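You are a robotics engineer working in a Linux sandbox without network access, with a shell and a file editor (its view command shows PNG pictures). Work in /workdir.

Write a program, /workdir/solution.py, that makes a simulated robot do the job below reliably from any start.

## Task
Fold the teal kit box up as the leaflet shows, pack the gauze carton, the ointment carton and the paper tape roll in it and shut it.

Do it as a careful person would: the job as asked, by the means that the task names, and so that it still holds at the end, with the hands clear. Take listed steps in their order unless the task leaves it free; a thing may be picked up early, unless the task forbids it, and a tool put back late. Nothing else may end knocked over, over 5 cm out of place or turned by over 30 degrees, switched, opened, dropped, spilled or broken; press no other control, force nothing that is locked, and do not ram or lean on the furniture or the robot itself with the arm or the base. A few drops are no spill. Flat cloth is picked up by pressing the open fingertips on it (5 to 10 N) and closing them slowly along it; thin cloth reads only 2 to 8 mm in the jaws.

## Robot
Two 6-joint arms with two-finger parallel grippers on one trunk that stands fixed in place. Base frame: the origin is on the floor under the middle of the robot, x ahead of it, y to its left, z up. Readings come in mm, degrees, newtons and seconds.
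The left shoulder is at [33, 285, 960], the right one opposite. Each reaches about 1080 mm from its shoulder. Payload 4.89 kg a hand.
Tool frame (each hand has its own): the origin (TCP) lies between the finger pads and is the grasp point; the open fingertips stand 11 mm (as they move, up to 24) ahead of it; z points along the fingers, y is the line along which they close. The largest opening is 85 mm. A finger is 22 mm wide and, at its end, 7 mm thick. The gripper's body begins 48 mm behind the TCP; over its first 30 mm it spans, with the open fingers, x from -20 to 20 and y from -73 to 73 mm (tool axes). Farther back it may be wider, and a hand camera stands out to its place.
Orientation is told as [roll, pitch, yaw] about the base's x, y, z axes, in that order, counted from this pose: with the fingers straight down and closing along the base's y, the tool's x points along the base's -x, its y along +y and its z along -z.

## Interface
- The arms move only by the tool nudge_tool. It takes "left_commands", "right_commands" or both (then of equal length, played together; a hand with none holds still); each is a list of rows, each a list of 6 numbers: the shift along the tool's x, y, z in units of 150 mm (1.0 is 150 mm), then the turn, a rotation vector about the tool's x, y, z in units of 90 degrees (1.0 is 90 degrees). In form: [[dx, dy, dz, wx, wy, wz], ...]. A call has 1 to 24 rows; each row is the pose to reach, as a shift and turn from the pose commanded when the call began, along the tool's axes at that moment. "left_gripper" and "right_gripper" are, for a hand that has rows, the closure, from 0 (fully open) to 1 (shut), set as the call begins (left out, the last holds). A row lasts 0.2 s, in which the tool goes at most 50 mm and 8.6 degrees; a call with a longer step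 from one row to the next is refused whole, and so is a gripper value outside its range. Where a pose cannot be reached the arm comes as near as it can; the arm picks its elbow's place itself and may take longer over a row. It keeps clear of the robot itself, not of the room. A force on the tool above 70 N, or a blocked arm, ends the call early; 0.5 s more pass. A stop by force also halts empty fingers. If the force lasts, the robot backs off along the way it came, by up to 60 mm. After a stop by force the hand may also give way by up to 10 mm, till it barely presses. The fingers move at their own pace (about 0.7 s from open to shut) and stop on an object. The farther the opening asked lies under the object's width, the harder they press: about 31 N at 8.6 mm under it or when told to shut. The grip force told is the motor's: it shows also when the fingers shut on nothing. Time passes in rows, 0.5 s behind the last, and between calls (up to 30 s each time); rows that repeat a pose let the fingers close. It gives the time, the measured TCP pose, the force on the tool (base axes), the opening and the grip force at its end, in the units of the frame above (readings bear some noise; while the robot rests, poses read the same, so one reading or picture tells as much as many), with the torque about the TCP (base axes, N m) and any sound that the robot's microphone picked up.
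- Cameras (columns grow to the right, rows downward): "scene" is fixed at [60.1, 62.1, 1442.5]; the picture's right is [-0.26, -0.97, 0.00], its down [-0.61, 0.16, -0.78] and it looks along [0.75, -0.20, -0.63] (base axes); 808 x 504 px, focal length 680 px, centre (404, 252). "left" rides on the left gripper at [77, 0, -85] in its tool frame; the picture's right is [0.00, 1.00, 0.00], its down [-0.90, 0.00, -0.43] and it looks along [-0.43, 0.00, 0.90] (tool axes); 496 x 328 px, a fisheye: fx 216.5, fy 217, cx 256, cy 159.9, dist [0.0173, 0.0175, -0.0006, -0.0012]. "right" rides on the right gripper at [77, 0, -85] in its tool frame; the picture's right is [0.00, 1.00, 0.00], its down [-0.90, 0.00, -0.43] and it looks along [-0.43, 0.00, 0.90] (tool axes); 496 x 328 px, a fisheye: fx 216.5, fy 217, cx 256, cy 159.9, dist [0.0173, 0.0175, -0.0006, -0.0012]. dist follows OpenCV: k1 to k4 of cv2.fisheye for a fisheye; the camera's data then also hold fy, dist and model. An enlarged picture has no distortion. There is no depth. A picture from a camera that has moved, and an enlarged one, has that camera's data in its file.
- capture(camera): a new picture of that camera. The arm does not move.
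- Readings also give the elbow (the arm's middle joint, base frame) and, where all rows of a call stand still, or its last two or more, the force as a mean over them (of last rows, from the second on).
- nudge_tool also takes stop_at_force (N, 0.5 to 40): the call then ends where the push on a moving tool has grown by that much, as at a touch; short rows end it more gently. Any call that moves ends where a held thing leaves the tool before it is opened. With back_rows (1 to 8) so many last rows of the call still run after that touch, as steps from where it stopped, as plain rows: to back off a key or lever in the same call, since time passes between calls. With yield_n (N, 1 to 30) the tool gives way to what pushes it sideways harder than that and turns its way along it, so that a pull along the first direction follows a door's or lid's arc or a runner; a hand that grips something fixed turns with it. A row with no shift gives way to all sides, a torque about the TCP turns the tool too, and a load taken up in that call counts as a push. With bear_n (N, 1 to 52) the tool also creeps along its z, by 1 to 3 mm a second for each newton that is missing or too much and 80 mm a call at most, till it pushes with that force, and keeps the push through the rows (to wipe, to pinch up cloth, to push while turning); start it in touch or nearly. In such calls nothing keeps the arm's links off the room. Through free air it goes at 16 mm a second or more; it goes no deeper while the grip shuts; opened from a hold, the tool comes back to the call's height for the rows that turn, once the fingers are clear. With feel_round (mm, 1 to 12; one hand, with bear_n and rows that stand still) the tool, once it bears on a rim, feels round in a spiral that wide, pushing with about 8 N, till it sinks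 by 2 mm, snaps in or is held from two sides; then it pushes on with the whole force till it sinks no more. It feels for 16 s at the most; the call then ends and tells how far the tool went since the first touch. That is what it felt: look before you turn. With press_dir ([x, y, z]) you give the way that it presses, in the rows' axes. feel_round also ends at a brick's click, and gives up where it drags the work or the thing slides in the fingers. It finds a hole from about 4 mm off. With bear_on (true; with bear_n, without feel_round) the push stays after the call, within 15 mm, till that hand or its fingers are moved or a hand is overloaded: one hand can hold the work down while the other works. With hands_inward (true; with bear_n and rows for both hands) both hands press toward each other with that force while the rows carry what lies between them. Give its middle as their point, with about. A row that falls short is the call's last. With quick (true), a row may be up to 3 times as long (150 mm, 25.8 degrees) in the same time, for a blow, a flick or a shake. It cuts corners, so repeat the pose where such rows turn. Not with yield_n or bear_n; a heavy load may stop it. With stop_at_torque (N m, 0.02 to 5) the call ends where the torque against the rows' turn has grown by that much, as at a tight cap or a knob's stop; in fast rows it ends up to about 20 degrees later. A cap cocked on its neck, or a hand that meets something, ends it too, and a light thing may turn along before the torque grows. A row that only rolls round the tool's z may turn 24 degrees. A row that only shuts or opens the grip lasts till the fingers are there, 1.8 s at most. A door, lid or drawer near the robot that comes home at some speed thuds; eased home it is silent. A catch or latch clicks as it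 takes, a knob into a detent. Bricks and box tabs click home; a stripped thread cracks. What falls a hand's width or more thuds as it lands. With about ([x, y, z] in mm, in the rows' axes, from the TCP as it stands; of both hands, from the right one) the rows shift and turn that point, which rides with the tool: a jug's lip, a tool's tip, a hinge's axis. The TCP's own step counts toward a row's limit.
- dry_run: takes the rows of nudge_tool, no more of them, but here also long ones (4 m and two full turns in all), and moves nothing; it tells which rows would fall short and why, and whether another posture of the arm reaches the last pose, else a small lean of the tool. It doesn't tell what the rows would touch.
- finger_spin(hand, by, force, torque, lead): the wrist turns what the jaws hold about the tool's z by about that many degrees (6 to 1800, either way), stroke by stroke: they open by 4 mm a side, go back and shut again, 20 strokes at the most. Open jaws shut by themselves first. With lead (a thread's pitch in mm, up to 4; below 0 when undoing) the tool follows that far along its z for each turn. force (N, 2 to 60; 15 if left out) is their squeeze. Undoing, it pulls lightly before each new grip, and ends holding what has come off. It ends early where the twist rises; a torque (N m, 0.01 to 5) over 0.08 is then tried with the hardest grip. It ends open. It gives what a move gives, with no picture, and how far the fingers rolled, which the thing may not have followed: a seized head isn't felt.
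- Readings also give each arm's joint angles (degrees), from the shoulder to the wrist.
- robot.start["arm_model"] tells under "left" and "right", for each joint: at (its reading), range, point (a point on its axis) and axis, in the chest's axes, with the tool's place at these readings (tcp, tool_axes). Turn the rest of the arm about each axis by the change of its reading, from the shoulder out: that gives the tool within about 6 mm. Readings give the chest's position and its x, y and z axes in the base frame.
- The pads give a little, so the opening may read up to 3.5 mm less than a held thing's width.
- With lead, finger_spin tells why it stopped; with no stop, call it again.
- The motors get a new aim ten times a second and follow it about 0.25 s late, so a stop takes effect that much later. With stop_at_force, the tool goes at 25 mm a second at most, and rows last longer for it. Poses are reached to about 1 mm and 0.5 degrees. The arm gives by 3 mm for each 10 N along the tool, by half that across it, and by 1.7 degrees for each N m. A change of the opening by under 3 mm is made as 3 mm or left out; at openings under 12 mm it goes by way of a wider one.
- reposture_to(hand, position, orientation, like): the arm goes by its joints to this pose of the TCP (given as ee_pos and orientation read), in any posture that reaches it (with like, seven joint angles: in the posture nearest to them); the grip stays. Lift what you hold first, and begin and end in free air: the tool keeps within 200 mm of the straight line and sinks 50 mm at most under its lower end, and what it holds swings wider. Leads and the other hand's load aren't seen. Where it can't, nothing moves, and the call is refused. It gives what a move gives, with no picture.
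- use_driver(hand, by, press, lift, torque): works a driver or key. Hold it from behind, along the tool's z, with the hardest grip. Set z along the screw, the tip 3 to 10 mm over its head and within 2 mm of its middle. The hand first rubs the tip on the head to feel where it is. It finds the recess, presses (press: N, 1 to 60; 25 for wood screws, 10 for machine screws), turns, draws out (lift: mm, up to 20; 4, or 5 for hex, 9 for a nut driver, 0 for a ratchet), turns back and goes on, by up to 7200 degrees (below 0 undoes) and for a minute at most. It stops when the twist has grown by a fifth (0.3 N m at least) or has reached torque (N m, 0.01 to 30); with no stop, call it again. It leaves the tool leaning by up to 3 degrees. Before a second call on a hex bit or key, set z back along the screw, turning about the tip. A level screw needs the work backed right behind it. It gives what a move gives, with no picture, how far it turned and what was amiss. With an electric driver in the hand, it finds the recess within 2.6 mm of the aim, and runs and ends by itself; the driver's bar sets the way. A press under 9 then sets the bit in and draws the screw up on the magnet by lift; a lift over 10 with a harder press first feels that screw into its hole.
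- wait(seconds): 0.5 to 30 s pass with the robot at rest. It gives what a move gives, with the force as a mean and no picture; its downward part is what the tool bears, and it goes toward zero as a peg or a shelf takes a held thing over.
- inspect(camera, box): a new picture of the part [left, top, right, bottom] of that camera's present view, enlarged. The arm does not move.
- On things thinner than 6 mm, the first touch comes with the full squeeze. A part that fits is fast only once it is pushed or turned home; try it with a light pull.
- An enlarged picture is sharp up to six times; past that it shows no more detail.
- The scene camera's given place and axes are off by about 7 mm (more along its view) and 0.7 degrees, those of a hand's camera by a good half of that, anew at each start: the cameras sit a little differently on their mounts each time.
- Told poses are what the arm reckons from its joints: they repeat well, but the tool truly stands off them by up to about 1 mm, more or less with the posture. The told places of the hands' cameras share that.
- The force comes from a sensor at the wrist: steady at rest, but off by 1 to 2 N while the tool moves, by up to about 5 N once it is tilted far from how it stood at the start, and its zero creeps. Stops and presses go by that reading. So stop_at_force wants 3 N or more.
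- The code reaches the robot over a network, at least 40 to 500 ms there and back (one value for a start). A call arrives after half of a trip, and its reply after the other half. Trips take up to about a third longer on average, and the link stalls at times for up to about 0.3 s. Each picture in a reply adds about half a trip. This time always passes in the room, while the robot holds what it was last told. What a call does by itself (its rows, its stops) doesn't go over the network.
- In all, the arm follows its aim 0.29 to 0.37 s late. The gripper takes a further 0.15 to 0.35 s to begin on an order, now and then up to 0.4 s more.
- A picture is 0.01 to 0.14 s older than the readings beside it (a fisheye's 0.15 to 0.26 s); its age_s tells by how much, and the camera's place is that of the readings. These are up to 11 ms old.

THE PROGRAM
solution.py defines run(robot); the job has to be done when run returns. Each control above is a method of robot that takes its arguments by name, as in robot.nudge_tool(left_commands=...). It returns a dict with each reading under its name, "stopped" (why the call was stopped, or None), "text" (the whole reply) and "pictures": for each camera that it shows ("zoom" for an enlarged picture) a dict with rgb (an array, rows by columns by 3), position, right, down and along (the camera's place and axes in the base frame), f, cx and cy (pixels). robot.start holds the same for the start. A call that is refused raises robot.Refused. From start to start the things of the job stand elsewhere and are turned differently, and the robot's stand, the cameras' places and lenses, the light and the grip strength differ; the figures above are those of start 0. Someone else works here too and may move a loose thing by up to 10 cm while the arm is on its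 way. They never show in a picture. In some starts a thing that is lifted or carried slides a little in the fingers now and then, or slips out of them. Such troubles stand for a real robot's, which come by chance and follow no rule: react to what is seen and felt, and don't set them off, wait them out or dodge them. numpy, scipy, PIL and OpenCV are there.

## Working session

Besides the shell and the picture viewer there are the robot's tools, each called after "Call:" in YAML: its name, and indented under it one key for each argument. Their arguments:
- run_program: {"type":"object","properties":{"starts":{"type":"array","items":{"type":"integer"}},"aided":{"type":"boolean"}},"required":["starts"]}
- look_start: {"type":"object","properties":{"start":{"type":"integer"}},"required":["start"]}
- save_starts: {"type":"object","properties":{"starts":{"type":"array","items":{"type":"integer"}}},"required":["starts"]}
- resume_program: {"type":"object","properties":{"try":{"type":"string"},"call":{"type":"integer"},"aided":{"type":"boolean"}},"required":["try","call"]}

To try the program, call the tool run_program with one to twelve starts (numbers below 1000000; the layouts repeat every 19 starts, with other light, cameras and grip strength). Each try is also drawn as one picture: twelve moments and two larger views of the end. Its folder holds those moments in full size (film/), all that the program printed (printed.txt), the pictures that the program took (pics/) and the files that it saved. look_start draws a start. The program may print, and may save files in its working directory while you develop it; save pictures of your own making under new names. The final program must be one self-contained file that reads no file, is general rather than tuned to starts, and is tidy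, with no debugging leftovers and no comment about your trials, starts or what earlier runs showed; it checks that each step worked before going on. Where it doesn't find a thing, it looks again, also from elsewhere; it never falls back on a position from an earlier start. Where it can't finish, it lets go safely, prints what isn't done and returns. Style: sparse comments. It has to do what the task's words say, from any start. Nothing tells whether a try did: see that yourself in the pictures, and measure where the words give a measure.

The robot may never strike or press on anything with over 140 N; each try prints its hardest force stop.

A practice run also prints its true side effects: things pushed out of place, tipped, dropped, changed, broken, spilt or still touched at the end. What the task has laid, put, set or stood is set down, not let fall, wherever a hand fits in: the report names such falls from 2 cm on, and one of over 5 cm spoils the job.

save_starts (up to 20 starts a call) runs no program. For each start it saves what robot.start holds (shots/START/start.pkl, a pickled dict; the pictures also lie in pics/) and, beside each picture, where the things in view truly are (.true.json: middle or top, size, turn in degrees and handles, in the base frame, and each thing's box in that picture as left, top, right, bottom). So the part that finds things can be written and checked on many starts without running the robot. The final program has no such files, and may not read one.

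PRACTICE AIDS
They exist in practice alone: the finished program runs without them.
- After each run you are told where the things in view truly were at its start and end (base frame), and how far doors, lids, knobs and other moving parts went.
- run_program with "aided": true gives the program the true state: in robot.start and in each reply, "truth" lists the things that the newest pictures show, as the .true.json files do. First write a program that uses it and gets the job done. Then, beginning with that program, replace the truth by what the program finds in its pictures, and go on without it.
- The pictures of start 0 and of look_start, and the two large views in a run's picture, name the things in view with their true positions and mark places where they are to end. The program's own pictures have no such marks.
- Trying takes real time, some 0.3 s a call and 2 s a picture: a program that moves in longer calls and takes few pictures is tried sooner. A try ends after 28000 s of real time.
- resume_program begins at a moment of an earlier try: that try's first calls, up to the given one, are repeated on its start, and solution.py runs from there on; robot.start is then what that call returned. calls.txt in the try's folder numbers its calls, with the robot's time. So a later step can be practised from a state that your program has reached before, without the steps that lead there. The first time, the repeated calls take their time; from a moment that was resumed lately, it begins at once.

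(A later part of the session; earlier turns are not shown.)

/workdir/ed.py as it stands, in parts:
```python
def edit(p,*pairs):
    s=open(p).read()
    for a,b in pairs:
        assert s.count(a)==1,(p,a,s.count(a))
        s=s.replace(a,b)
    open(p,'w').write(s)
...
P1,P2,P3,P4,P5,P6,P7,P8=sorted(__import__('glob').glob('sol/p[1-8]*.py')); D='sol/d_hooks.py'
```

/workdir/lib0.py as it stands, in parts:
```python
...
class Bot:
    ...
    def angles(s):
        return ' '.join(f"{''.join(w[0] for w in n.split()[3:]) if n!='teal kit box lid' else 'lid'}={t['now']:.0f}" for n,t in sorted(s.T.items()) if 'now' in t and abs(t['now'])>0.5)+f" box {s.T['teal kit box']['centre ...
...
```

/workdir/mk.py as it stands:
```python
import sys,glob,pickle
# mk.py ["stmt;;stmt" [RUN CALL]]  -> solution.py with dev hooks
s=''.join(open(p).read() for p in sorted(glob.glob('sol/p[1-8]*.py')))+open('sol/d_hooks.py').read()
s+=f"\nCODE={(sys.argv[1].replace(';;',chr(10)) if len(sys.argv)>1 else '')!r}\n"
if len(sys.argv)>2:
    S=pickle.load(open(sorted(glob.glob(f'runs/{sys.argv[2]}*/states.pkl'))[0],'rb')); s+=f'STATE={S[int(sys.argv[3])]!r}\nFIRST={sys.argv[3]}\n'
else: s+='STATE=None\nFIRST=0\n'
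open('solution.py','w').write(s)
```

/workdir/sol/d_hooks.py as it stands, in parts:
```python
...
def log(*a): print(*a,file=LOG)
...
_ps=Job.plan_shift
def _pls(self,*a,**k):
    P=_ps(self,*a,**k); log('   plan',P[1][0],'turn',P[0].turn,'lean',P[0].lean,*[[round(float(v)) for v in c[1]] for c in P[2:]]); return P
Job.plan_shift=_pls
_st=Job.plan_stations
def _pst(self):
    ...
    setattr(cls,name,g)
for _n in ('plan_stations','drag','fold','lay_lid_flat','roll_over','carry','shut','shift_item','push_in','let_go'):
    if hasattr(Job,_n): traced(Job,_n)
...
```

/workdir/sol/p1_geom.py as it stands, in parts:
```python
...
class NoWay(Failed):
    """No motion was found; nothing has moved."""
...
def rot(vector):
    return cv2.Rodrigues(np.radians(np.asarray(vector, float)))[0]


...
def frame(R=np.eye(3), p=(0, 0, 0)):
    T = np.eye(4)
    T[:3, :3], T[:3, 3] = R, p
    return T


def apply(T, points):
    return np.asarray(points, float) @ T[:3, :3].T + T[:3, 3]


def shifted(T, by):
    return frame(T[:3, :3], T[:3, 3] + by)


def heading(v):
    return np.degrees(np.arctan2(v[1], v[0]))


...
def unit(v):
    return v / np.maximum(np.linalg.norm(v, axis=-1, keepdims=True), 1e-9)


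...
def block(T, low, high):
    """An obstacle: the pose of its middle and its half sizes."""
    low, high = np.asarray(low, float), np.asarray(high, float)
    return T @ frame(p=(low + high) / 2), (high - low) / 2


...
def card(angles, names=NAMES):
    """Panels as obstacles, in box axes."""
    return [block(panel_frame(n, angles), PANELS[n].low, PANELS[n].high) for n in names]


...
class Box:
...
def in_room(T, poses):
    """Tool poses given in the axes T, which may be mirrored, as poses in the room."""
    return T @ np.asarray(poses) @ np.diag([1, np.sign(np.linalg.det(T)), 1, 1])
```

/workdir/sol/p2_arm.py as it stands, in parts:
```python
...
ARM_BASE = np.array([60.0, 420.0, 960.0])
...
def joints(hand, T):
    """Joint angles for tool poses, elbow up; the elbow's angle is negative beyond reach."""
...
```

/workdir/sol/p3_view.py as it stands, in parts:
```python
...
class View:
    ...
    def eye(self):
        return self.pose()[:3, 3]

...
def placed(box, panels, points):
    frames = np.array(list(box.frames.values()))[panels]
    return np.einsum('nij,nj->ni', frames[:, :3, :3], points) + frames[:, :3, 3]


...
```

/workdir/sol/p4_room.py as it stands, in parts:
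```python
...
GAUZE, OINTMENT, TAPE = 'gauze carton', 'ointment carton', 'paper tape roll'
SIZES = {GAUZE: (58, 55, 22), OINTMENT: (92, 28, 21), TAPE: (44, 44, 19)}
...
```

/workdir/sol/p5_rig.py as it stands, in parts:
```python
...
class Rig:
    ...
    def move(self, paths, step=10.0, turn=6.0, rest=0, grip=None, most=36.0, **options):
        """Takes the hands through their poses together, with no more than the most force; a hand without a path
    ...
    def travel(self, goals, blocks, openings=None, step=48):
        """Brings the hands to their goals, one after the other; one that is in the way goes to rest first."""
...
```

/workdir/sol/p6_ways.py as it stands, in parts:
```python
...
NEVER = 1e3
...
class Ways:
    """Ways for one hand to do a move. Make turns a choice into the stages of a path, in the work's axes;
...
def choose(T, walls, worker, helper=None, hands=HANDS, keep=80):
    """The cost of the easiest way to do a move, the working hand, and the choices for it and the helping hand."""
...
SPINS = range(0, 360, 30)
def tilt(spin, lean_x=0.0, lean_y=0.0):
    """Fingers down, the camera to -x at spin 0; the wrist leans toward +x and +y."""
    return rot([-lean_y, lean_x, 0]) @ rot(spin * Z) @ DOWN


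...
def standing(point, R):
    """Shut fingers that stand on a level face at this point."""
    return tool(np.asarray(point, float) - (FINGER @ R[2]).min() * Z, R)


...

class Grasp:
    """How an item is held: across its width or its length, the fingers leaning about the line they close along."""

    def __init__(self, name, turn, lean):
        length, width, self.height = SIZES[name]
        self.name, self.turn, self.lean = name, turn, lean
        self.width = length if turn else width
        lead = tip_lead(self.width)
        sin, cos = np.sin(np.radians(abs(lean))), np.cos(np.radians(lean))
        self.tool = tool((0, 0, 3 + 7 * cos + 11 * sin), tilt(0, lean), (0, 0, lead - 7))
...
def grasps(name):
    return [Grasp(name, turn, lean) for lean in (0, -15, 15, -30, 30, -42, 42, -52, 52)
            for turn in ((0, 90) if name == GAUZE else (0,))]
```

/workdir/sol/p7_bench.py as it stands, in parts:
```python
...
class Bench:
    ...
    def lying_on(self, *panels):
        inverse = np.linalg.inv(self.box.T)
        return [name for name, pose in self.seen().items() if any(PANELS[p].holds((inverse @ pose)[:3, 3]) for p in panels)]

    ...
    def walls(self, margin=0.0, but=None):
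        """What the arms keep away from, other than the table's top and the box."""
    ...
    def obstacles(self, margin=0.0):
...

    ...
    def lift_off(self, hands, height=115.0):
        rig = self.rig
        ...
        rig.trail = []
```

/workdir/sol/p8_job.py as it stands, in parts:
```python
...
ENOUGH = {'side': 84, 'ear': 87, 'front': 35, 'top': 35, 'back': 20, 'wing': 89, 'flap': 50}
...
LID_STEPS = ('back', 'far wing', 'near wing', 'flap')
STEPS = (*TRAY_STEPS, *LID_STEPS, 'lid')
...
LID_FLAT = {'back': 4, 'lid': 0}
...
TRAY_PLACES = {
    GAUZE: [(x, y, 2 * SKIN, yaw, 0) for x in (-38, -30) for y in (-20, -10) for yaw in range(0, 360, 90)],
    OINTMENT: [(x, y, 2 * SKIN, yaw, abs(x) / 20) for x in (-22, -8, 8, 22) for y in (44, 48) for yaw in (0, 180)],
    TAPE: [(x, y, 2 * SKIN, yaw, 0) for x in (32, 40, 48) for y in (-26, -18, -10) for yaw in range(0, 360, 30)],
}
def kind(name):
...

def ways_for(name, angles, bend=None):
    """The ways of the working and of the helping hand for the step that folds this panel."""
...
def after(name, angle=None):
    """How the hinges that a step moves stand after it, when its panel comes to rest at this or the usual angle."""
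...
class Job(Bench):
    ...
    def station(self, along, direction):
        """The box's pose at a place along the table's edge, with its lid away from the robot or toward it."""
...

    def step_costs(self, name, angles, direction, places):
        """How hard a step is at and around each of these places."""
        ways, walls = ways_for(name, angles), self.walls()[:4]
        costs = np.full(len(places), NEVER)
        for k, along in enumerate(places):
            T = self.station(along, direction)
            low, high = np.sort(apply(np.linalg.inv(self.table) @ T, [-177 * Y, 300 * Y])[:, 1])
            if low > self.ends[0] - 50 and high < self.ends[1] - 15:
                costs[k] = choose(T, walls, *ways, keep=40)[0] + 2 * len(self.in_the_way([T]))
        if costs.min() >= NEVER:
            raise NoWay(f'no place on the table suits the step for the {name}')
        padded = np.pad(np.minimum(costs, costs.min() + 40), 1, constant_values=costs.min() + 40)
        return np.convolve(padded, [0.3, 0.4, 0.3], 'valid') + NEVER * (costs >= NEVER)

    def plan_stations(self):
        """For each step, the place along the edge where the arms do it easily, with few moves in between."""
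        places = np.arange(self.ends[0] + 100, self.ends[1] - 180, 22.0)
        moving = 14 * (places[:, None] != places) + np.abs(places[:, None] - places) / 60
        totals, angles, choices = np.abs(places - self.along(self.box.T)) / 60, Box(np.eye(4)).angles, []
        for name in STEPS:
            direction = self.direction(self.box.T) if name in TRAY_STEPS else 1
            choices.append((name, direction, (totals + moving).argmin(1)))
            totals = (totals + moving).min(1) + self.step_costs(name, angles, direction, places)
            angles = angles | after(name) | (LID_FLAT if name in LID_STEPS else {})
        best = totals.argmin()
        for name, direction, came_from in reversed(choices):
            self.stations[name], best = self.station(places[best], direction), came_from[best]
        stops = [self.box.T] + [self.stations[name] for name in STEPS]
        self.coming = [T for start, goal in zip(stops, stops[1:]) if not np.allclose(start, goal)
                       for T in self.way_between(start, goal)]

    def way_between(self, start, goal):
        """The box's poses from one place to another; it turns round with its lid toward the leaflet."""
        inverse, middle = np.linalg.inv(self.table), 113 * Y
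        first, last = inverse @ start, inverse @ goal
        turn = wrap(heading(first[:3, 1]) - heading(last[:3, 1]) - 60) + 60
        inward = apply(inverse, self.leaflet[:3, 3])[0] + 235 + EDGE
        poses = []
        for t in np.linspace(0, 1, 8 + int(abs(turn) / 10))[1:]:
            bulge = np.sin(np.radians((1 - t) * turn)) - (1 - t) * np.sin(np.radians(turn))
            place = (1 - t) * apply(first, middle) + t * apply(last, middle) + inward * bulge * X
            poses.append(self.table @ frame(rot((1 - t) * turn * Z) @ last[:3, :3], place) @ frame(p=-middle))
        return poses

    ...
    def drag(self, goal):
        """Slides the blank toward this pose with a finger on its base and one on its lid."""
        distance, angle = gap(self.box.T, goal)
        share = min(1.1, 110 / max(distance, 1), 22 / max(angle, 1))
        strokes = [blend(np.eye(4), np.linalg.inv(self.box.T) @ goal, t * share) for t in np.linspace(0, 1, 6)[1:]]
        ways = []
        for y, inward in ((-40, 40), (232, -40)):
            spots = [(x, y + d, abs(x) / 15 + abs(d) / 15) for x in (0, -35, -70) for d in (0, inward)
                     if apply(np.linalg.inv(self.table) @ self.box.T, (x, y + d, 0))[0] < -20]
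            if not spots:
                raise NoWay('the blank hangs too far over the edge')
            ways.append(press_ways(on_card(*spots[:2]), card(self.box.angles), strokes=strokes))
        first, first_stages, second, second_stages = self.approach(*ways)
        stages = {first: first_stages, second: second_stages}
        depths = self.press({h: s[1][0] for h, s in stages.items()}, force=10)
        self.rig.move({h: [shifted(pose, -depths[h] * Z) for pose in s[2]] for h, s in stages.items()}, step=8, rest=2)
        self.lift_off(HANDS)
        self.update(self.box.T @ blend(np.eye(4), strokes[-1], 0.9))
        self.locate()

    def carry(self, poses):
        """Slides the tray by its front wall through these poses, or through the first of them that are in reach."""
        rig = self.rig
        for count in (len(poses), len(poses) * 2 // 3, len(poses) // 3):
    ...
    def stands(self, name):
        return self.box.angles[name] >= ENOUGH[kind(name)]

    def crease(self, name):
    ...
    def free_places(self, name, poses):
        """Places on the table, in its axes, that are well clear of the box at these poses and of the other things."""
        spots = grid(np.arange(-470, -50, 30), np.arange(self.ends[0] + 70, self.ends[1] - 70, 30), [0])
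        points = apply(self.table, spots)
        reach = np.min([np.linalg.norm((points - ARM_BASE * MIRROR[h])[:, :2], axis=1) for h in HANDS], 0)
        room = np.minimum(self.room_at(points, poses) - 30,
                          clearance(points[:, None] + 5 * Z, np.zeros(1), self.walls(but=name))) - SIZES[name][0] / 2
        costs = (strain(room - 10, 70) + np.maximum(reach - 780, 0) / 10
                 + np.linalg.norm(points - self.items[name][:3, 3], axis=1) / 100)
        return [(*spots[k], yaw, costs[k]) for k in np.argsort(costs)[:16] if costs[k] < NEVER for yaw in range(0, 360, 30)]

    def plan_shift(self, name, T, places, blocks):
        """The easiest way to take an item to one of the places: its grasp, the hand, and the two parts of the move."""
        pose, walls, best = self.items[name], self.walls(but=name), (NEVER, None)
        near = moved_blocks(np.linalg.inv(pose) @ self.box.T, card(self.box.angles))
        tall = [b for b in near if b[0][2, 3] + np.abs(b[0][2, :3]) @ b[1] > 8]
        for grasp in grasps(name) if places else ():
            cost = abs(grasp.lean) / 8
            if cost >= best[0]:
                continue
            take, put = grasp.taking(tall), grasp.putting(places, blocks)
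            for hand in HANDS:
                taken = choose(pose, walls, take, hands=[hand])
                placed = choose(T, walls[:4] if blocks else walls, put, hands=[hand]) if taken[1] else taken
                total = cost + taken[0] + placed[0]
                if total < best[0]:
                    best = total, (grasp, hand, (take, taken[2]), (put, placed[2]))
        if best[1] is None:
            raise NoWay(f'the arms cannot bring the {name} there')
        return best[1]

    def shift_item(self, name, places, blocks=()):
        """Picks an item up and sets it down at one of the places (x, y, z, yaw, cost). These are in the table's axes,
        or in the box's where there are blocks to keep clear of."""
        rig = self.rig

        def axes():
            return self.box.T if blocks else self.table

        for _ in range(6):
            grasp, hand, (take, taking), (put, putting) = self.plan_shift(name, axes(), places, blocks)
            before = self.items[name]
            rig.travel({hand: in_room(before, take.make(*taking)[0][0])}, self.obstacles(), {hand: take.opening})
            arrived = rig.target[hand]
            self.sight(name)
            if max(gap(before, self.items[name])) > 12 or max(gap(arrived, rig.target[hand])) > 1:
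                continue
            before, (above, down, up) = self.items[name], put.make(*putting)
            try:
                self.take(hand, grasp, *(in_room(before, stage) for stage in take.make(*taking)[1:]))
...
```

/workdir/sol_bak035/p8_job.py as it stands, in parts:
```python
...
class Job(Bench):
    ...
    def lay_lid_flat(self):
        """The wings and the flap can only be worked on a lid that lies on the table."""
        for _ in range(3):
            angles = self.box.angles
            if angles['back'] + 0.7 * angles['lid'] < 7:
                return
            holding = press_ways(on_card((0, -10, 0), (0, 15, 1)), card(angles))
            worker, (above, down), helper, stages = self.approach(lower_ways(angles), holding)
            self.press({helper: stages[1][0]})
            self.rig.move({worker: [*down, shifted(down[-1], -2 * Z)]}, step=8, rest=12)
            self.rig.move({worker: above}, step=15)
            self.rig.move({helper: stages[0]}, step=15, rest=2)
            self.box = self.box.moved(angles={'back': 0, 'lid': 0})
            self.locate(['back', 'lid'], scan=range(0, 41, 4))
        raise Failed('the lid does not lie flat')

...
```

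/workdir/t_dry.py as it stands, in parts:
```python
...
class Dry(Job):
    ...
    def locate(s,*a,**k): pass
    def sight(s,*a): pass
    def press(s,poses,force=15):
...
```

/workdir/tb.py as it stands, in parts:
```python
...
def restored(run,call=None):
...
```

View /tmp/a.png

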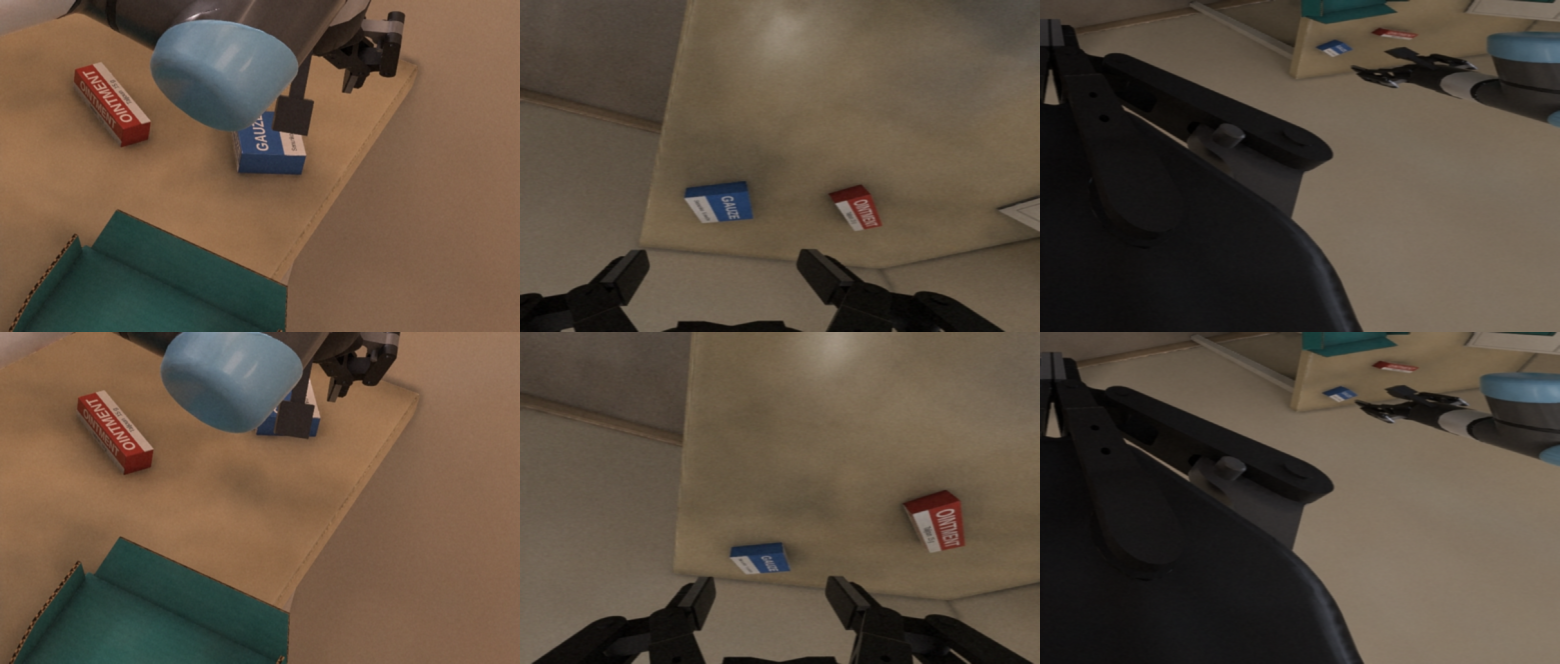

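```bash
cd /workdir && export OMP_NUM_THREADS=1 && cat > t_x.py <<'E'
from tb import *
j=restored('051_start33',346)
print({k:round(v) for k,v in j.box.angles.items()})
nom=Box(np.eye(4)).angles
for n in STEPS[:STEPS.index('flap')]: nom=nom|after(n)|(LID_FLAT if n in LID_STEPS else {})
for label,A in (('actual',j.box.angles),('nominal',nom)):
    W=ways_for('flap',A); print(label,len(W[0].choices),len(W[1].choices),sorted(W[0].choices)[:60])
    print([(a,round(choose(j.station(a,1),j.walls()[:4],*W,keep=40)[0],1)) for a in range(-300,200,22)])
    print('here',choose(j.box.T,j.walls(),*W),choose(j.box.T,j.walls(),W[0]))
E
python t_x.py
```

```text
{'front': 87, 'top': 83, 'inner': 97, 'back': 9, 'lid': -3, 'flap': 0, 'near side': 90, 'near front ear': 90, 'near back ear': 92, 'near wing': 96, 'far side': 90, 'far front ear': 90, 'far back ear': 91, 'far wing': 101}
actual 16 272 [(0, 52, 12), (0, 52, 24), (0, 60, 12), (0, 60, 24), (0, 68, 12), (0, 68, 24), (0, 76, 12), (0, 76, 24), (180, 52, 12), (180, 52, 24), (180, 60, 12), (180, 60, 24), (180, 68, 12), (180, 68, 24), (180, 76, 12), (180, 76, 24)]
[(-300, np.float64(5.2)), (-278, np.float64(5.2)), (-256, np.float64(5.2)), (-234, np.float64(5.1)), (-212, np.float64(5.1)), (-190, np.float64(5.1)), (-168, np.float64(5.1)), (-146, np.float64(5.1)), (-124, np.float64(6.0)), (-102, np.float64(6.0)), (-80, np.float64(7.6)), (-58, 1000.0), (-36, 1000.0), (-14, 1000.0), (8, 1000.0), (30, 1000.0), (52, 1000.0), (74, 1000.0), (96, 1000.0), (118, 1000.0), (140, 1000.0), (162, 1000.0), (184, 1000.0)]
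here (1000.0, None, None, None) (1000.0, None, None, None)
nominal 16 272 [(0, 52, 12), (0, 52, 24), (0, 60, 12), (0, 60, 24), (0, 68, 12), (0, 68, 24), (0, 76, 12), (0, 76, 24), (180, 52, 12), (180, 52, 24), (180, 60, 12), (180, 60, 24), (180, 68, 12), (180, 68, 24), (180, 76, 12), (180, 76, 24)]
[(-300, np.float64(6.0)), (-278, np.float64(6.0)), (-256, np.float64(6.0)), (-234, np.float64(6.0)), (-212, np.float64(5.9)), (-190, np.float64(5.9)), (-168, np.float64(5.9)), (-146, np.float64(5.9)), (-124, np.float64(6.0)), (-102, np.float64(6.0)), (-80, np.float64(7.7)), (-58, 1000.0), (-36, 1000.0), (-14, 1000.0), (8, 1000.0), (30, 1000.0), (52, 1000.0), (74, 1000.0), (96, 1000.0), (118, 1000.0), (140, 1000.0), (162, 1000.0), (184, 1000.0)]
here (1000.0, None, None, None) (1000.0, None, None, None)
```

```bash
cd /workdir && cp -r sol sol_bak051 && cat ed.py && cat sol/p1_geom.py
```

```text
def edit(p,*pairs):
    s=open(p).read()
    for a,b in pairs:
        assert s.count(a)==1,(p,a,s.count(a))
        s=s.replace(a,b)
    open(p,'w').write(s)
def between(p,a,b):
    s=open(p).read(); i=s.index(a); return s[i:s.index(b,i)] if b else s[i:]
P1,P2,P3,P4,P5,P6,P7,P8=sorted(__import__('glob').glob('sol/p[1-8]*.py')); D='sol/d_hooks.py'
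"""Folds the kit box up from its blank, packs it and shuts it.

Card can only be lifted from below, so the blank is worked with one side over the table's front edge.
Box axes: x toward that edge, y toward the lid, z up from the table; they are left-handed where the
blank lies the other way round. Lengths are in mm, angles in degrees, poses are 4 x 4 matrices.
"""
import contextlib
import itertools
import re

import cv2
import numpy as np
from scipy.spatial.transform import Rotation

X, Y, Z = np.eye(3)
DOWN = np.diag([-1.0, 1.0, -1.0])
HANDS = ('left', 'right')
OTHER = {'left': 'right', 'right': 'left'}


class Failed(Exception):
    """A step could not be done."""


class NoWay(Failed):
    """No motion was found; nothing has moved."""


# ---------------------------------------------------------------- geometry

def rot(vector):
    return cv2.Rodrigues(np.radians(np.asarray(vector, float)))[0]


def rotvec(R):
    return np.degrees(Rotation.from_matrix(R).as_rotvec())


def frame(R=np.eye(3), p=(0, 0, 0)):
    T = np.eye(4)
    T[:3, :3], T[:3, 3] = R, p
    return T


def apply(T, points):
    return np.asarray(points, float) @ T[:3, :3].T + T[:3, 3]


def shifted(T, by):
    return frame(T[:3, :3], T[:3, 3] + by)


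def heading(v):
    return np.degrees(np.arctan2(v[1], v[0]))


def wrap(angle, period=360):
    return (angle + period / 2) % period - period / 2


def unit(v):
    return v / np.maximum(np.linalg.norm(v, axis=-1, keepdims=True), 1e-9)


def grid(*axes):
    return np.array(list(itertools.product(*axes)), float)


def span(first, last, step):
    return np.linspace(first, last, max(2, int(np.ceil(abs(last - first) / step)) + 1))


def blend(A, B, t):
    R = A[:3, :3] @ rot(t * rotvec(A[:3, :3].T @ B[:3, :3]))
    return frame(R, A[:3, 3] + t * (B[:3, 3] - A[:3, 3]))


def gap(A, B):
    """Distance and angle between two poses."""
    cos = (np.trace(A[:3, :3].T @ B[:3, :3]) - 1) / 2
    return np.linalg.norm(A[:3, 3] - B[:3, 3]), np.degrees(np.arccos(np.clip(cos, -1, 1)))


def block(T, low, high):
    """An obstacle: the pose of its middle and its half sizes."""
    low, high = np.asarray(low, float), np.asarray(high, float)
    return T @ frame(p=(low + high) / 2), (high - low) / 2


# ---------------------------------------------------------------- the box

SKIN = 1.4  # half the card's thickness


def strip(y0, y1, x0, x1=None):
    x1 = x1 or x0
    return [(-x0, y0), (x0, y0), (x1, y1), (-x1, y1)]


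def lay_out():
    """Panel name: (parent, outline in the flat blank, whose first edge is the crease)."""
    panels = {
        'base': (None, strip(-74, 74, 91.5)),
        'front': ('base', strip(-74, -122, 91.5)),
        'top': ('front', strip(-122, -129, 88)),
        'inner': ('top', strip(-129, -174, 88, 86)),
        'back': ('base', strip(74, 122, 91.5)),
        'lid': ('back', strip(122, 260, 87.2)),
        'flap': ('lid', strip(260, 300, 82, 71)),
    }
    for side, sign in (('near', 1), ('far', -1)):
        for name, parent, outline in (
                ('side', 'base', [(91.5, -70.7), (91.5, 70.7), (139.5, 70.7), (139.5, -70.7)]),
                ('front ear', side + ' side', [(94, -70.7), (137.5, -70.7), (137.5, -110), (128, -130), (94, -130)]),
                ('back ear', side + ' side', [(95, 70.7), (137.6, 70.7), (137.6, 106), (128, 126), (95, 126)]),
                ('wing', 'lid', [(87.2, 254), (87.2, 128.5), (96, 131.5), (104, 138), (115, 151), (127, 171),
                                 (127, 237.5)])):
            panels[f'{side} {name}'] = (parent, [(sign * x, y) for x, y in outline])
    return panels


class Panel:
    def __init__(self, parent, outline):
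        self.parent = parent
        self.corners = np.c_[np.array(outline, float), np.zeros(len(outline))]
        self.ends = np.roll(self.corners, -1, axis=0)
        normals = np.cross(unit(self.ends - self.corners), Z)
        self.normals = normals * np.sign(np.sum(normals * (self.corners - self.corners.mean(0)), 1))[:, None]
        self.limits = np.sum(self.normals * self.corners, 1)
        self.out = -self.normals[0]
        self.axis = np.cross(self.out, Z)
        self.length = np.ptp(self.corners @ self.out)
        self.low, self.high = self.corners.min(0) - SKIN * Z, self.corners.max(0) + SKIN * Z

    def holds(self, points, rim=0.0):
        return (points @ self.normals.T - self.limits).max(-1) < rim

    def bent(self, angle):
        R = rot(angle * self.axis)
        return frame(R, self.corners[0] - R @ self.corners[0])


PANELS = {name: Panel(*data) for name, data in lay_out().items()}
NAMES = list(PANELS)


def family(name):
    """A panel and all that hang on it."""
    return [name] + [n for child in NAMES if PANELS[child].parent == name for n in family(child)]


def panel_frame(name, angles):
    """From flat coordinates to box axes."""
    panel = PANELS[name]
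    return panel_frame(panel.parent, angles) @ panel.bent(angles.get(name, 0.0)) if panel.parent else frame(p=SKIN * Z)


def card(angles, names=NAMES):
    """Panels as obstacles, in box axes."""
    return [block(panel_frame(n, angles), PANELS[n].low, PANELS[n].high) for n in names]


def moved_blocks(T, blocks):
    return [(T @ pose, half) for pose, half in blocks]


class Box:
    def __init__(self, T, angles=None):
        self.T = T
        self.angles = dict.fromkeys(NAMES[1:], 0.0) | (angles or {})
        self.frames = {name: T @ panel_frame(name, self.angles) for name in NAMES}

    def moved(self, shift=(0, 0, 0), yaw=0.0, angles=None):
        return Box(frame(rot(yaw * Z) @ self.T[:3, :3], self.T[:3, 3] + shift), self.angles | (angles or {}))

    def mirrored(self):
        """The same box with its x reversed, so that near and far change names."""
        swap = {'near': 'far', 'far': 'near'}
        return Box(self.T @ np.diag([-1, 1, 1, 1]),
                   {' '.join(swap.get(word, word) for word in name.split()): a for name, a in self.angles.items()})

    def corners(self, names=NAMES):
        return np.vstack([apply(self.frames[n], PANELS[n].corners) for n in names])


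def in_room(T, poses):
    """Tool poses given in the axes T, which may be mirrored, as poses in the room."""
    return T @ np.asarray(poses) @ np.diag([1, np.sign(np.linalg.det(T)), 1, 1])
```

```bash
cd /workdir && export OMP_NUM_THREADS=1 && cat > /tmp/e1.py <<'E'
import sys; sys.path.insert(0,'/workdir')
from ed import *
edit(P6,('''class Grasp:
''','''def pull_ways(name, shift):
    """A finger reaches out along x for an item's top and drags it by this shift. Stages: above, touching, along."""
    _, width, height = SIZES[name]

    def make(spin, lean_x, lean_y):
        pose = standing((12 - width / 2, 0, height), tilt(spin, lean_x, lean_y))
        return [shifted(pose, 70 * Z - 50 * X)], [pose], [shifted(pose, shift)]

    choices = [(spin, x, y, np.hypot(x, y) / 20) for spin in SPINS for x in range(0, -61, -15) for y in (-15, 0, 15)]
    return Ways(make, choices, [block(np.eye(4), (-600, -600, -30), (600, 600, 0))])


class Grasp:
'''))
edit(P8,('''        padded = np.pad(np.minimum(costs, costs.min() + 40), 1, constant_values=costs.min() + 40)
''','''        padded = np.pad(np.minimum(costs, costs.min() + 100), 1, constant_values=costs.min() + 100)
'''),
('''        places = np.arange(self.ends[0] + 100, self.ends[1] - 180, 22.0)
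        moving =''','''        places = self.places()
        moving ='''),
('''    def step_costs(self, name, angles, direction, places):
        """How hard a step is at and around each of these places."""
        ways, walls = ways_for(name, angles), self.walls()[:4]
''','''    def places(self):
        return np.arange(self.ends[0] + 100, self.ends[1] - 180, 22.0)

    def step_costs(self, name, angles, direction):
        """How hard a step is at and around each of the places."""
        ways, walls, places = ways_for(name, angles), self.walls()[:4], self.places()
'''),
('self.step_costs(name, angles, direction, places)','self.step_costs(name, angles, direction)'),
('''    def way_between(self''','''    def change_station(self, name):
        """Picks another place for a step that the arms cannot do where the box is."""
        direction, away = self.direction(self.stations[name]), np.abs(self.places() - self.along(self.box.T))
        costs = self.step_costs(name, self.box.angles, direction) + away / 60 + 30 * (away < 30)
        self.stations[name] = self.station(self.places()[costs.argmin()], direction)

    def way_between(self'''),
('''        return self.box.angles[name] >= ENOUGH[kind(name)]
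''','''        angles = self.box.angles
        return angles[name] + (angles['inner'] if name == 'top' else 0) >= ENOUGH[kind(name)]
'''),
('''                    self.locate()
                trouble = None
''','''                    self.locate()
                if station and isinstance(trouble, NoWay):
                    self.change_station(station)
                trouble = None
'''),
('''        """The easiest way to take an item to one of the places: its grasp, the hand, and the two parts of the move."""
        pose, walls, best = self.items[name], self.walls(but=name), (NEVER, None)
''','''        """The easiest way to take an item to one of the places: its grasp, the hand, and the two parts of the move.
        None where it cannot be grasped at all."""
        pose, walls, best, reached = self.items[name], self.walls(but=name), (NEVER, None), False
'''),
('''        for grasp in grasps(name) if places else ():
''','''        for grasp in grasps(name):
'''),
('''                total = cost + taken[0] + placed[0]
''','''                total, reached = cost + taken[0] + placed[0], reached or taken[1]
'''),
('''        if best[1] is None:
            raise NoWay(f'the arms cannot bring the {name} there')
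        return best[1]
''','''        if reached and best[1] is None:
            raise NoWay(f'the arms cannot bring the {name} there')
        return best[1]

    def draw_near(self, name):
        """Drags an item that cannot be grasped where it lies some way toward a free place."""
        rig, place = self.rig, self.items[name][:3, 3]
        way = apply(self.table, self.free_places(name, [self.box.T])[0][:3]) - place
        way = unit(way * [1, 1, 0]) * np.clip(np.linalg.norm(way), 40, 110)
        T = frame(rot(heading(place - ARM_BASE * [1, np.sign(place[1]), 1]) * Z), place)
        ways = pull_ways(name, way @ T[:3, :3])
        _, hand, choice, _ = choose(T, self.walls(but=name), ways)
        if hand is None or name in self.lying_on('base'):
            raise NoWay(f'the {name} is out of reach')
        above, touch, along = (in_room(T, stage)[0] for stage in ways.make(*choice))
        rig.travel({hand: above}, self.obstacles(), {hand: 0})
        depth = self.press({hand: touch}, force=7)[hand]
        rig.move({hand: shifted(along, -depth * Z)}, step=6, rest=1)
        self.lift_off([hand])
        self.items[name] = shifted(self.items[name], way)
        self.sight(name)
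'''),
('''        return [(*spots[k], yaw, costs[k]) for k in np.argsort(costs)[:16] if costs[k] < NEVER for yaw in range(0, 360, 30)]
''','''        if costs.min() >= NEVER:
            raise NoWay(f'there is no free place for the {name}')
        return [(*spots[k], yaw, costs[k]) for k in np.argsort(costs)[:16] if costs[k] < NEVER for yaw in range(0, 360, 30)]
'''),
('''            grasp, hand, (take, taking), (put, putting) = self.plan_shift(name, axes(), places, blocks)
''','''            plan = self.plan_shift(name, axes(), places, blocks)
            if plan is None:
                self.draw_near(name)
                continue
            grasp, hand, (take, taking), (put, putting) = plan
'''))
edit(D,("P=_ps(self,*a,**k); log('   plan',P[1][0]","P=_ps(self,*a,**k)\n    if P is None: return P\n    log('   plan',P[1][0]"),("'shift_item','push_in'","'shift_item','draw_near','change_station','push_in'"))
E
python /tmp/e1.py && cat > t_x.py <<'E'
from tb import *
j=restored('051_start25',505)
name=GAUZE; place=j.items[name][:3,3]
print(j.plan_shift(name,j.box.T,TRAY_PLACES[name],card(j.box.angles,['front'])))
for extra in (-60,-30,-10,0,10,20):
    p=place+extra*X
    way = apply(j.table, j.free_places(name, [j.box.T])[0][:3]) - p
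    way = unit(way * [1, 1, 0]) * np.clip(np.linalg.norm(way), 40, 110)
    T = frame(rot(heading(p - ARM_BASE * [1, np.sign(p[1]), 1]) * Z), p)
    W=pull_ways(name,way@T[:3,:3]); c=choose(T,j.walls(but=name),W); print(p,way,c, c[1] and joints(c[1],in_room(T,W.make(*c[2])[1])))
E
python t_x.py
```

```text
None
[1070.3  240.6  740. ] [-103.7   36.8    0. ] (np.float64(1.5), 'left', (0, -30, 0), None) [[  1.3  74.4  34.4 138.5  85.6  -7.6]]
[1100.3  240.6  740. ] [-104.2   35.3    0. ] (np.float64(2.25), 'left', (0, -45, 0), None) [[  0.7  77.4  37.5 159.5  83.6  -6.4]]
[1120.3  240.6  740. ] [-104.5   34.4    0. ] (np.float64(2.25), 'left', (0, -45, 0), None) [[  0.8  82.   27.5 154.2  83.8  -6.3]]
[1130.3  240.6  740. ] [-104.6   33.9    0. ] (np.float64(2.6618836432475197), 'left', (30, -45, 0), None) [[  0.8  85.   20.9 150.6  83.8  23.8]]
[1140.3  240.6  740. ] [-104.8   33.5    0. ] (np.float64(3.089109722673095), 'left', (30, -60, 0), None) [[  0.4  89.   23.1 171.8  82.1  25.4]]
[1150.3  240.6  740. ] [-104.9   33.     0. ] (np.float64(5.6623381898522105), 'left', (30, -60, 0), None) [[  0.4  92.9  14.7 167.3  82.2  25.5]]
```

```bash
cd /workdir && python mk.py "for n in SIZES: j.put_in(n);;j.close();;j.let_go()" 051_start25 505
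```

```text
(no output)
```

Call:
resume_program:
  try: "051_start25"
  call: 505
  aided: true

```text
start 25: the program ran to its end; ended at 1353 s after 136 calls; force stops 0; side effects: none; picture: runs/052_start25/film.png
truly, at the start (base frame, mm): teal kit box middle [658.0, 308.0, 741.0], turned -110.0 degrees; gauze carton middle [1040.0, 215.0, 751.0], turned 32.0 degrees; teal kit box inside top [660.0, 307.0, 743.0], turned -110.0 degrees; ointment carton middle [1008.0, 353.0, 750.0], turned 58.0 degrees; paper tape roll middle [430.0, 224.0, 749.0], turned -3.0 degrees; teal kit box inner wall middle [515.0, 361.0, 741.0], turned to 0.0 degrees (shut 90.0, open 0.0); teal kit box wall top middle [541.0, 351.0, 741.0], turned to -0.0 degrees (shut 90.0, open 0.0); teal kit box left front ear middle [605.0, 451.0, 741.0], turned to -0.0 degrees (shut 90.0, open 0.0); teal kit box front wall middle [566.0, 342.0, 741.0], turned to -0.0 degrees (shut 90.0, open 0.0); teal kit box right side middle [618.0, 199.0, 741.0], turned to 0.0 degrees (shut 90.0, open 0.0); leaflet middle [749.0, 594.0, 873.0], turned 1.0 degrees; teal kit box right back ear middle [710.0, 165.0, 741.0], turned to 0.0 degrees (shut 90.0, open 0.0); teal kit box right front ear middle [525.0, 234.0, 741.0], turned to -0.0 degrees (shut 90.0, open 0.0); teal kit box left side middle [699.0, 416.0, 741.0], turned to 0.0 degrees (shut 90.0, open 0.0); teal kit box right lid wing middle [804.0, 141.0, 741.0], turned to 0.0 degrees (shut 90.0, open 0.0)
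truly, at the end (base frame, mm): teal kit box middle [568.0, 268.0, 741.0], turned -96.0 degrees; gauze carton middle [552.0, 298.0, 754.0], turned 85.0 degrees; teal kit box inside top [569.0, 268.0, 743.0], turned -96.0 degrees; ointment carton middle [619.0, 271.0, 753.0], turned 85.0 degrees; paper tape roll middle [558.0, 238.0, 752.0], turned -99.0 degrees; teal kit box wall top middle [497.0, 275.0, 790.0], turned to 84.9 degrees (shut 90.0, open 0.0); teal kit box lid flap middle [505.0, 274.0, 769.0], turned to 86.9 degrees (shut 90.0, open 0.0); teal kit box front wall middle [494.0, 275.0, 766.0], turned to 89.4 degrees (shut 90.0, open 0.0); teal kit box inner wall middle [501.0, 274.0, 766.0], turned to 94.2 degrees (shut 90.0, open 0.0); teal kit box left lid wing middle [580.0, 352.0, 771.0], turned to 95.2 degrees (shut 90.0, open 0.0); teal kit box lid middle [575.0, 267.0, 789.0], turned to 92.8 degrees (shut 90.0, open 0.0); teal kit box left side middle [577.0, 359.0, 766.0], turned to 90.6 degrees (shut 90.0, open 0.0)
truly, parts that move: teal kit box inner wall turns from 90 (shut) to 0 (open) degrees: 0 at the start, 0 to 108.8 on the way, 94.2 at the end; teal kit box wall top turns from 90 (shut) to 0 (open) degrees: -0 at the start, -0 to 97.9 on the way, 84.9 at the end; teal kit box left front ear turns from 90 (shut) to 0 (open) degrees: -0 at the start, -60.5 to 152.2 on the way, 89.6 at the end; teal kit box front wall turns from 90 (shut) to 0 (open) degrees: -0 at the start, -0 to 90.6 on the way, 89.4 at the end; teal kit box right side turns from 90 (shut) to 0 (open) degrees: 0 at the start, 0 to 150.8 on the way, 90.2 at the end; teal kit box right back ear turns from 90 (shut) to 0 (open) degrees: 0 at the start, -45.2 to 152.2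 on the way, 89.4 at the end; teal kit box right front ear turns from 90 (shut) to 0 (open) degrees: -0 at the start, -45.2 to 158.9 on the way, 89.6 at the end; teal kit box left side turns from 90 (shut) to 0 (open) degrees: 0 at the start, 0 to 157 on the way, 90.6 at the end
```

```bash
cd /workdir && cut -c1-170 runs/052_start25/log.txt | head -60; cat runs/052_start25/printed.txt
```

```text
#508 shift_item gauze carton
#508 draw_near gauze carton
 518 gauze box -84,466,-57 err [1.2 0.5] 0 z751
   plan l turn 90 lean -30 [0, 0, 0, 180] [-30, -20, 3, 0]
 523 gauze box -83,467,-57 err [1.7 0. ] 0 z751
   holds 528 52.5 55.9 15.6
 533 see -44,-129,0.4 err [1.5 0.8] 0.1 0.95/582 sd0.2
   holds 534 52.5 55.9 15.8
 541 see -48,-131,-1.0 err [2.1 0.5] -0.4 0.93/619 sd0.2
 544 gauze box -29,-17,0 err [3.9 0.5] 0 z754
#544 shift_item ointment carton
   plan l turn 0 lean 30 [0, 0, 0, 180] [-8, 48, 3, 0]
 550 ointm box -171,439,-31 err [ 1.3 -0.4] -0 z750
   holds 555 22.5 26.7 20.4
 560 see -48,-130,-1.0 err [2.8 0.4] -0.4 0.95/516 sd0.2
   holds 561 22.5 26.7 19.2
 568 see -48,-130,-1.0 err [2.8 0.4] -0.4 0.94/542 sd0.2
 571 ointm box -10,49,1 err [1.5 2.2] 1 z753
#571 shift_item paper tape roll
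   plan r turn 0 lean 0 [0, 0, 0, 0] [32, -10, 3, 0]
 578 paper box -181,-256,31 err [ 1.2 -0.5] 3 z749
   holds 583 38.5 44.0 25.6
 587 see -47,-130,-1.0 err [2.8 0.3] -0.3 0.89/478 sd0.2
   holds 587 38.5 44.0 25.4
 594 see -47,-130,-1.0 err [2.8 0.3] -0.3 0.92/480 sd0.2
 597 paper box 31,-8,-0 err [ 1.1 -0.5] 4 z752
 600 gauze box -29,-19,-1 err [2.5 0.2] -1 z754
 603 ointm box -7,50,-1 err [ 2.  -0.8] -1 z753
 606 paper box 31,-8,-0 err [ 1.1 -0.5] 4 z752
#606 shut
   plan r[180,60,0] l[0,90,0]
 614 see -48,-130,-0.9 err [2.5 0.5] -0.3 0.90/543 sd0.2
 628 see -45,-135,-5.4 err [ 2.  -0.2] 0.3 0.83/369 sd0.2 back=89(87) lid=92(93)
#628 push_in
   plan l[0,15]
 633 see -46,-134,-5.3 err [2.6 0.7] 0.3 0.94/275 sd0.2
 640 see -123,-127,-5.1 err [2.1 0.2] 0.5 0.93/273 sd0.2 lid=93(93)
#640 let_go
# 641 end {'front': 89, 'top': 85, 'inner': 94, 'back': 87, 'lid': 93, 'flap': 87, 'ns': 90, 'nfe': 90, 'nbe': 89, 'nw': 95, 'fs': 91, 'fbe': 89, 'fw': 95}
```

```bash
cd /workdir && python mk.py
```

```text
(no output)
```

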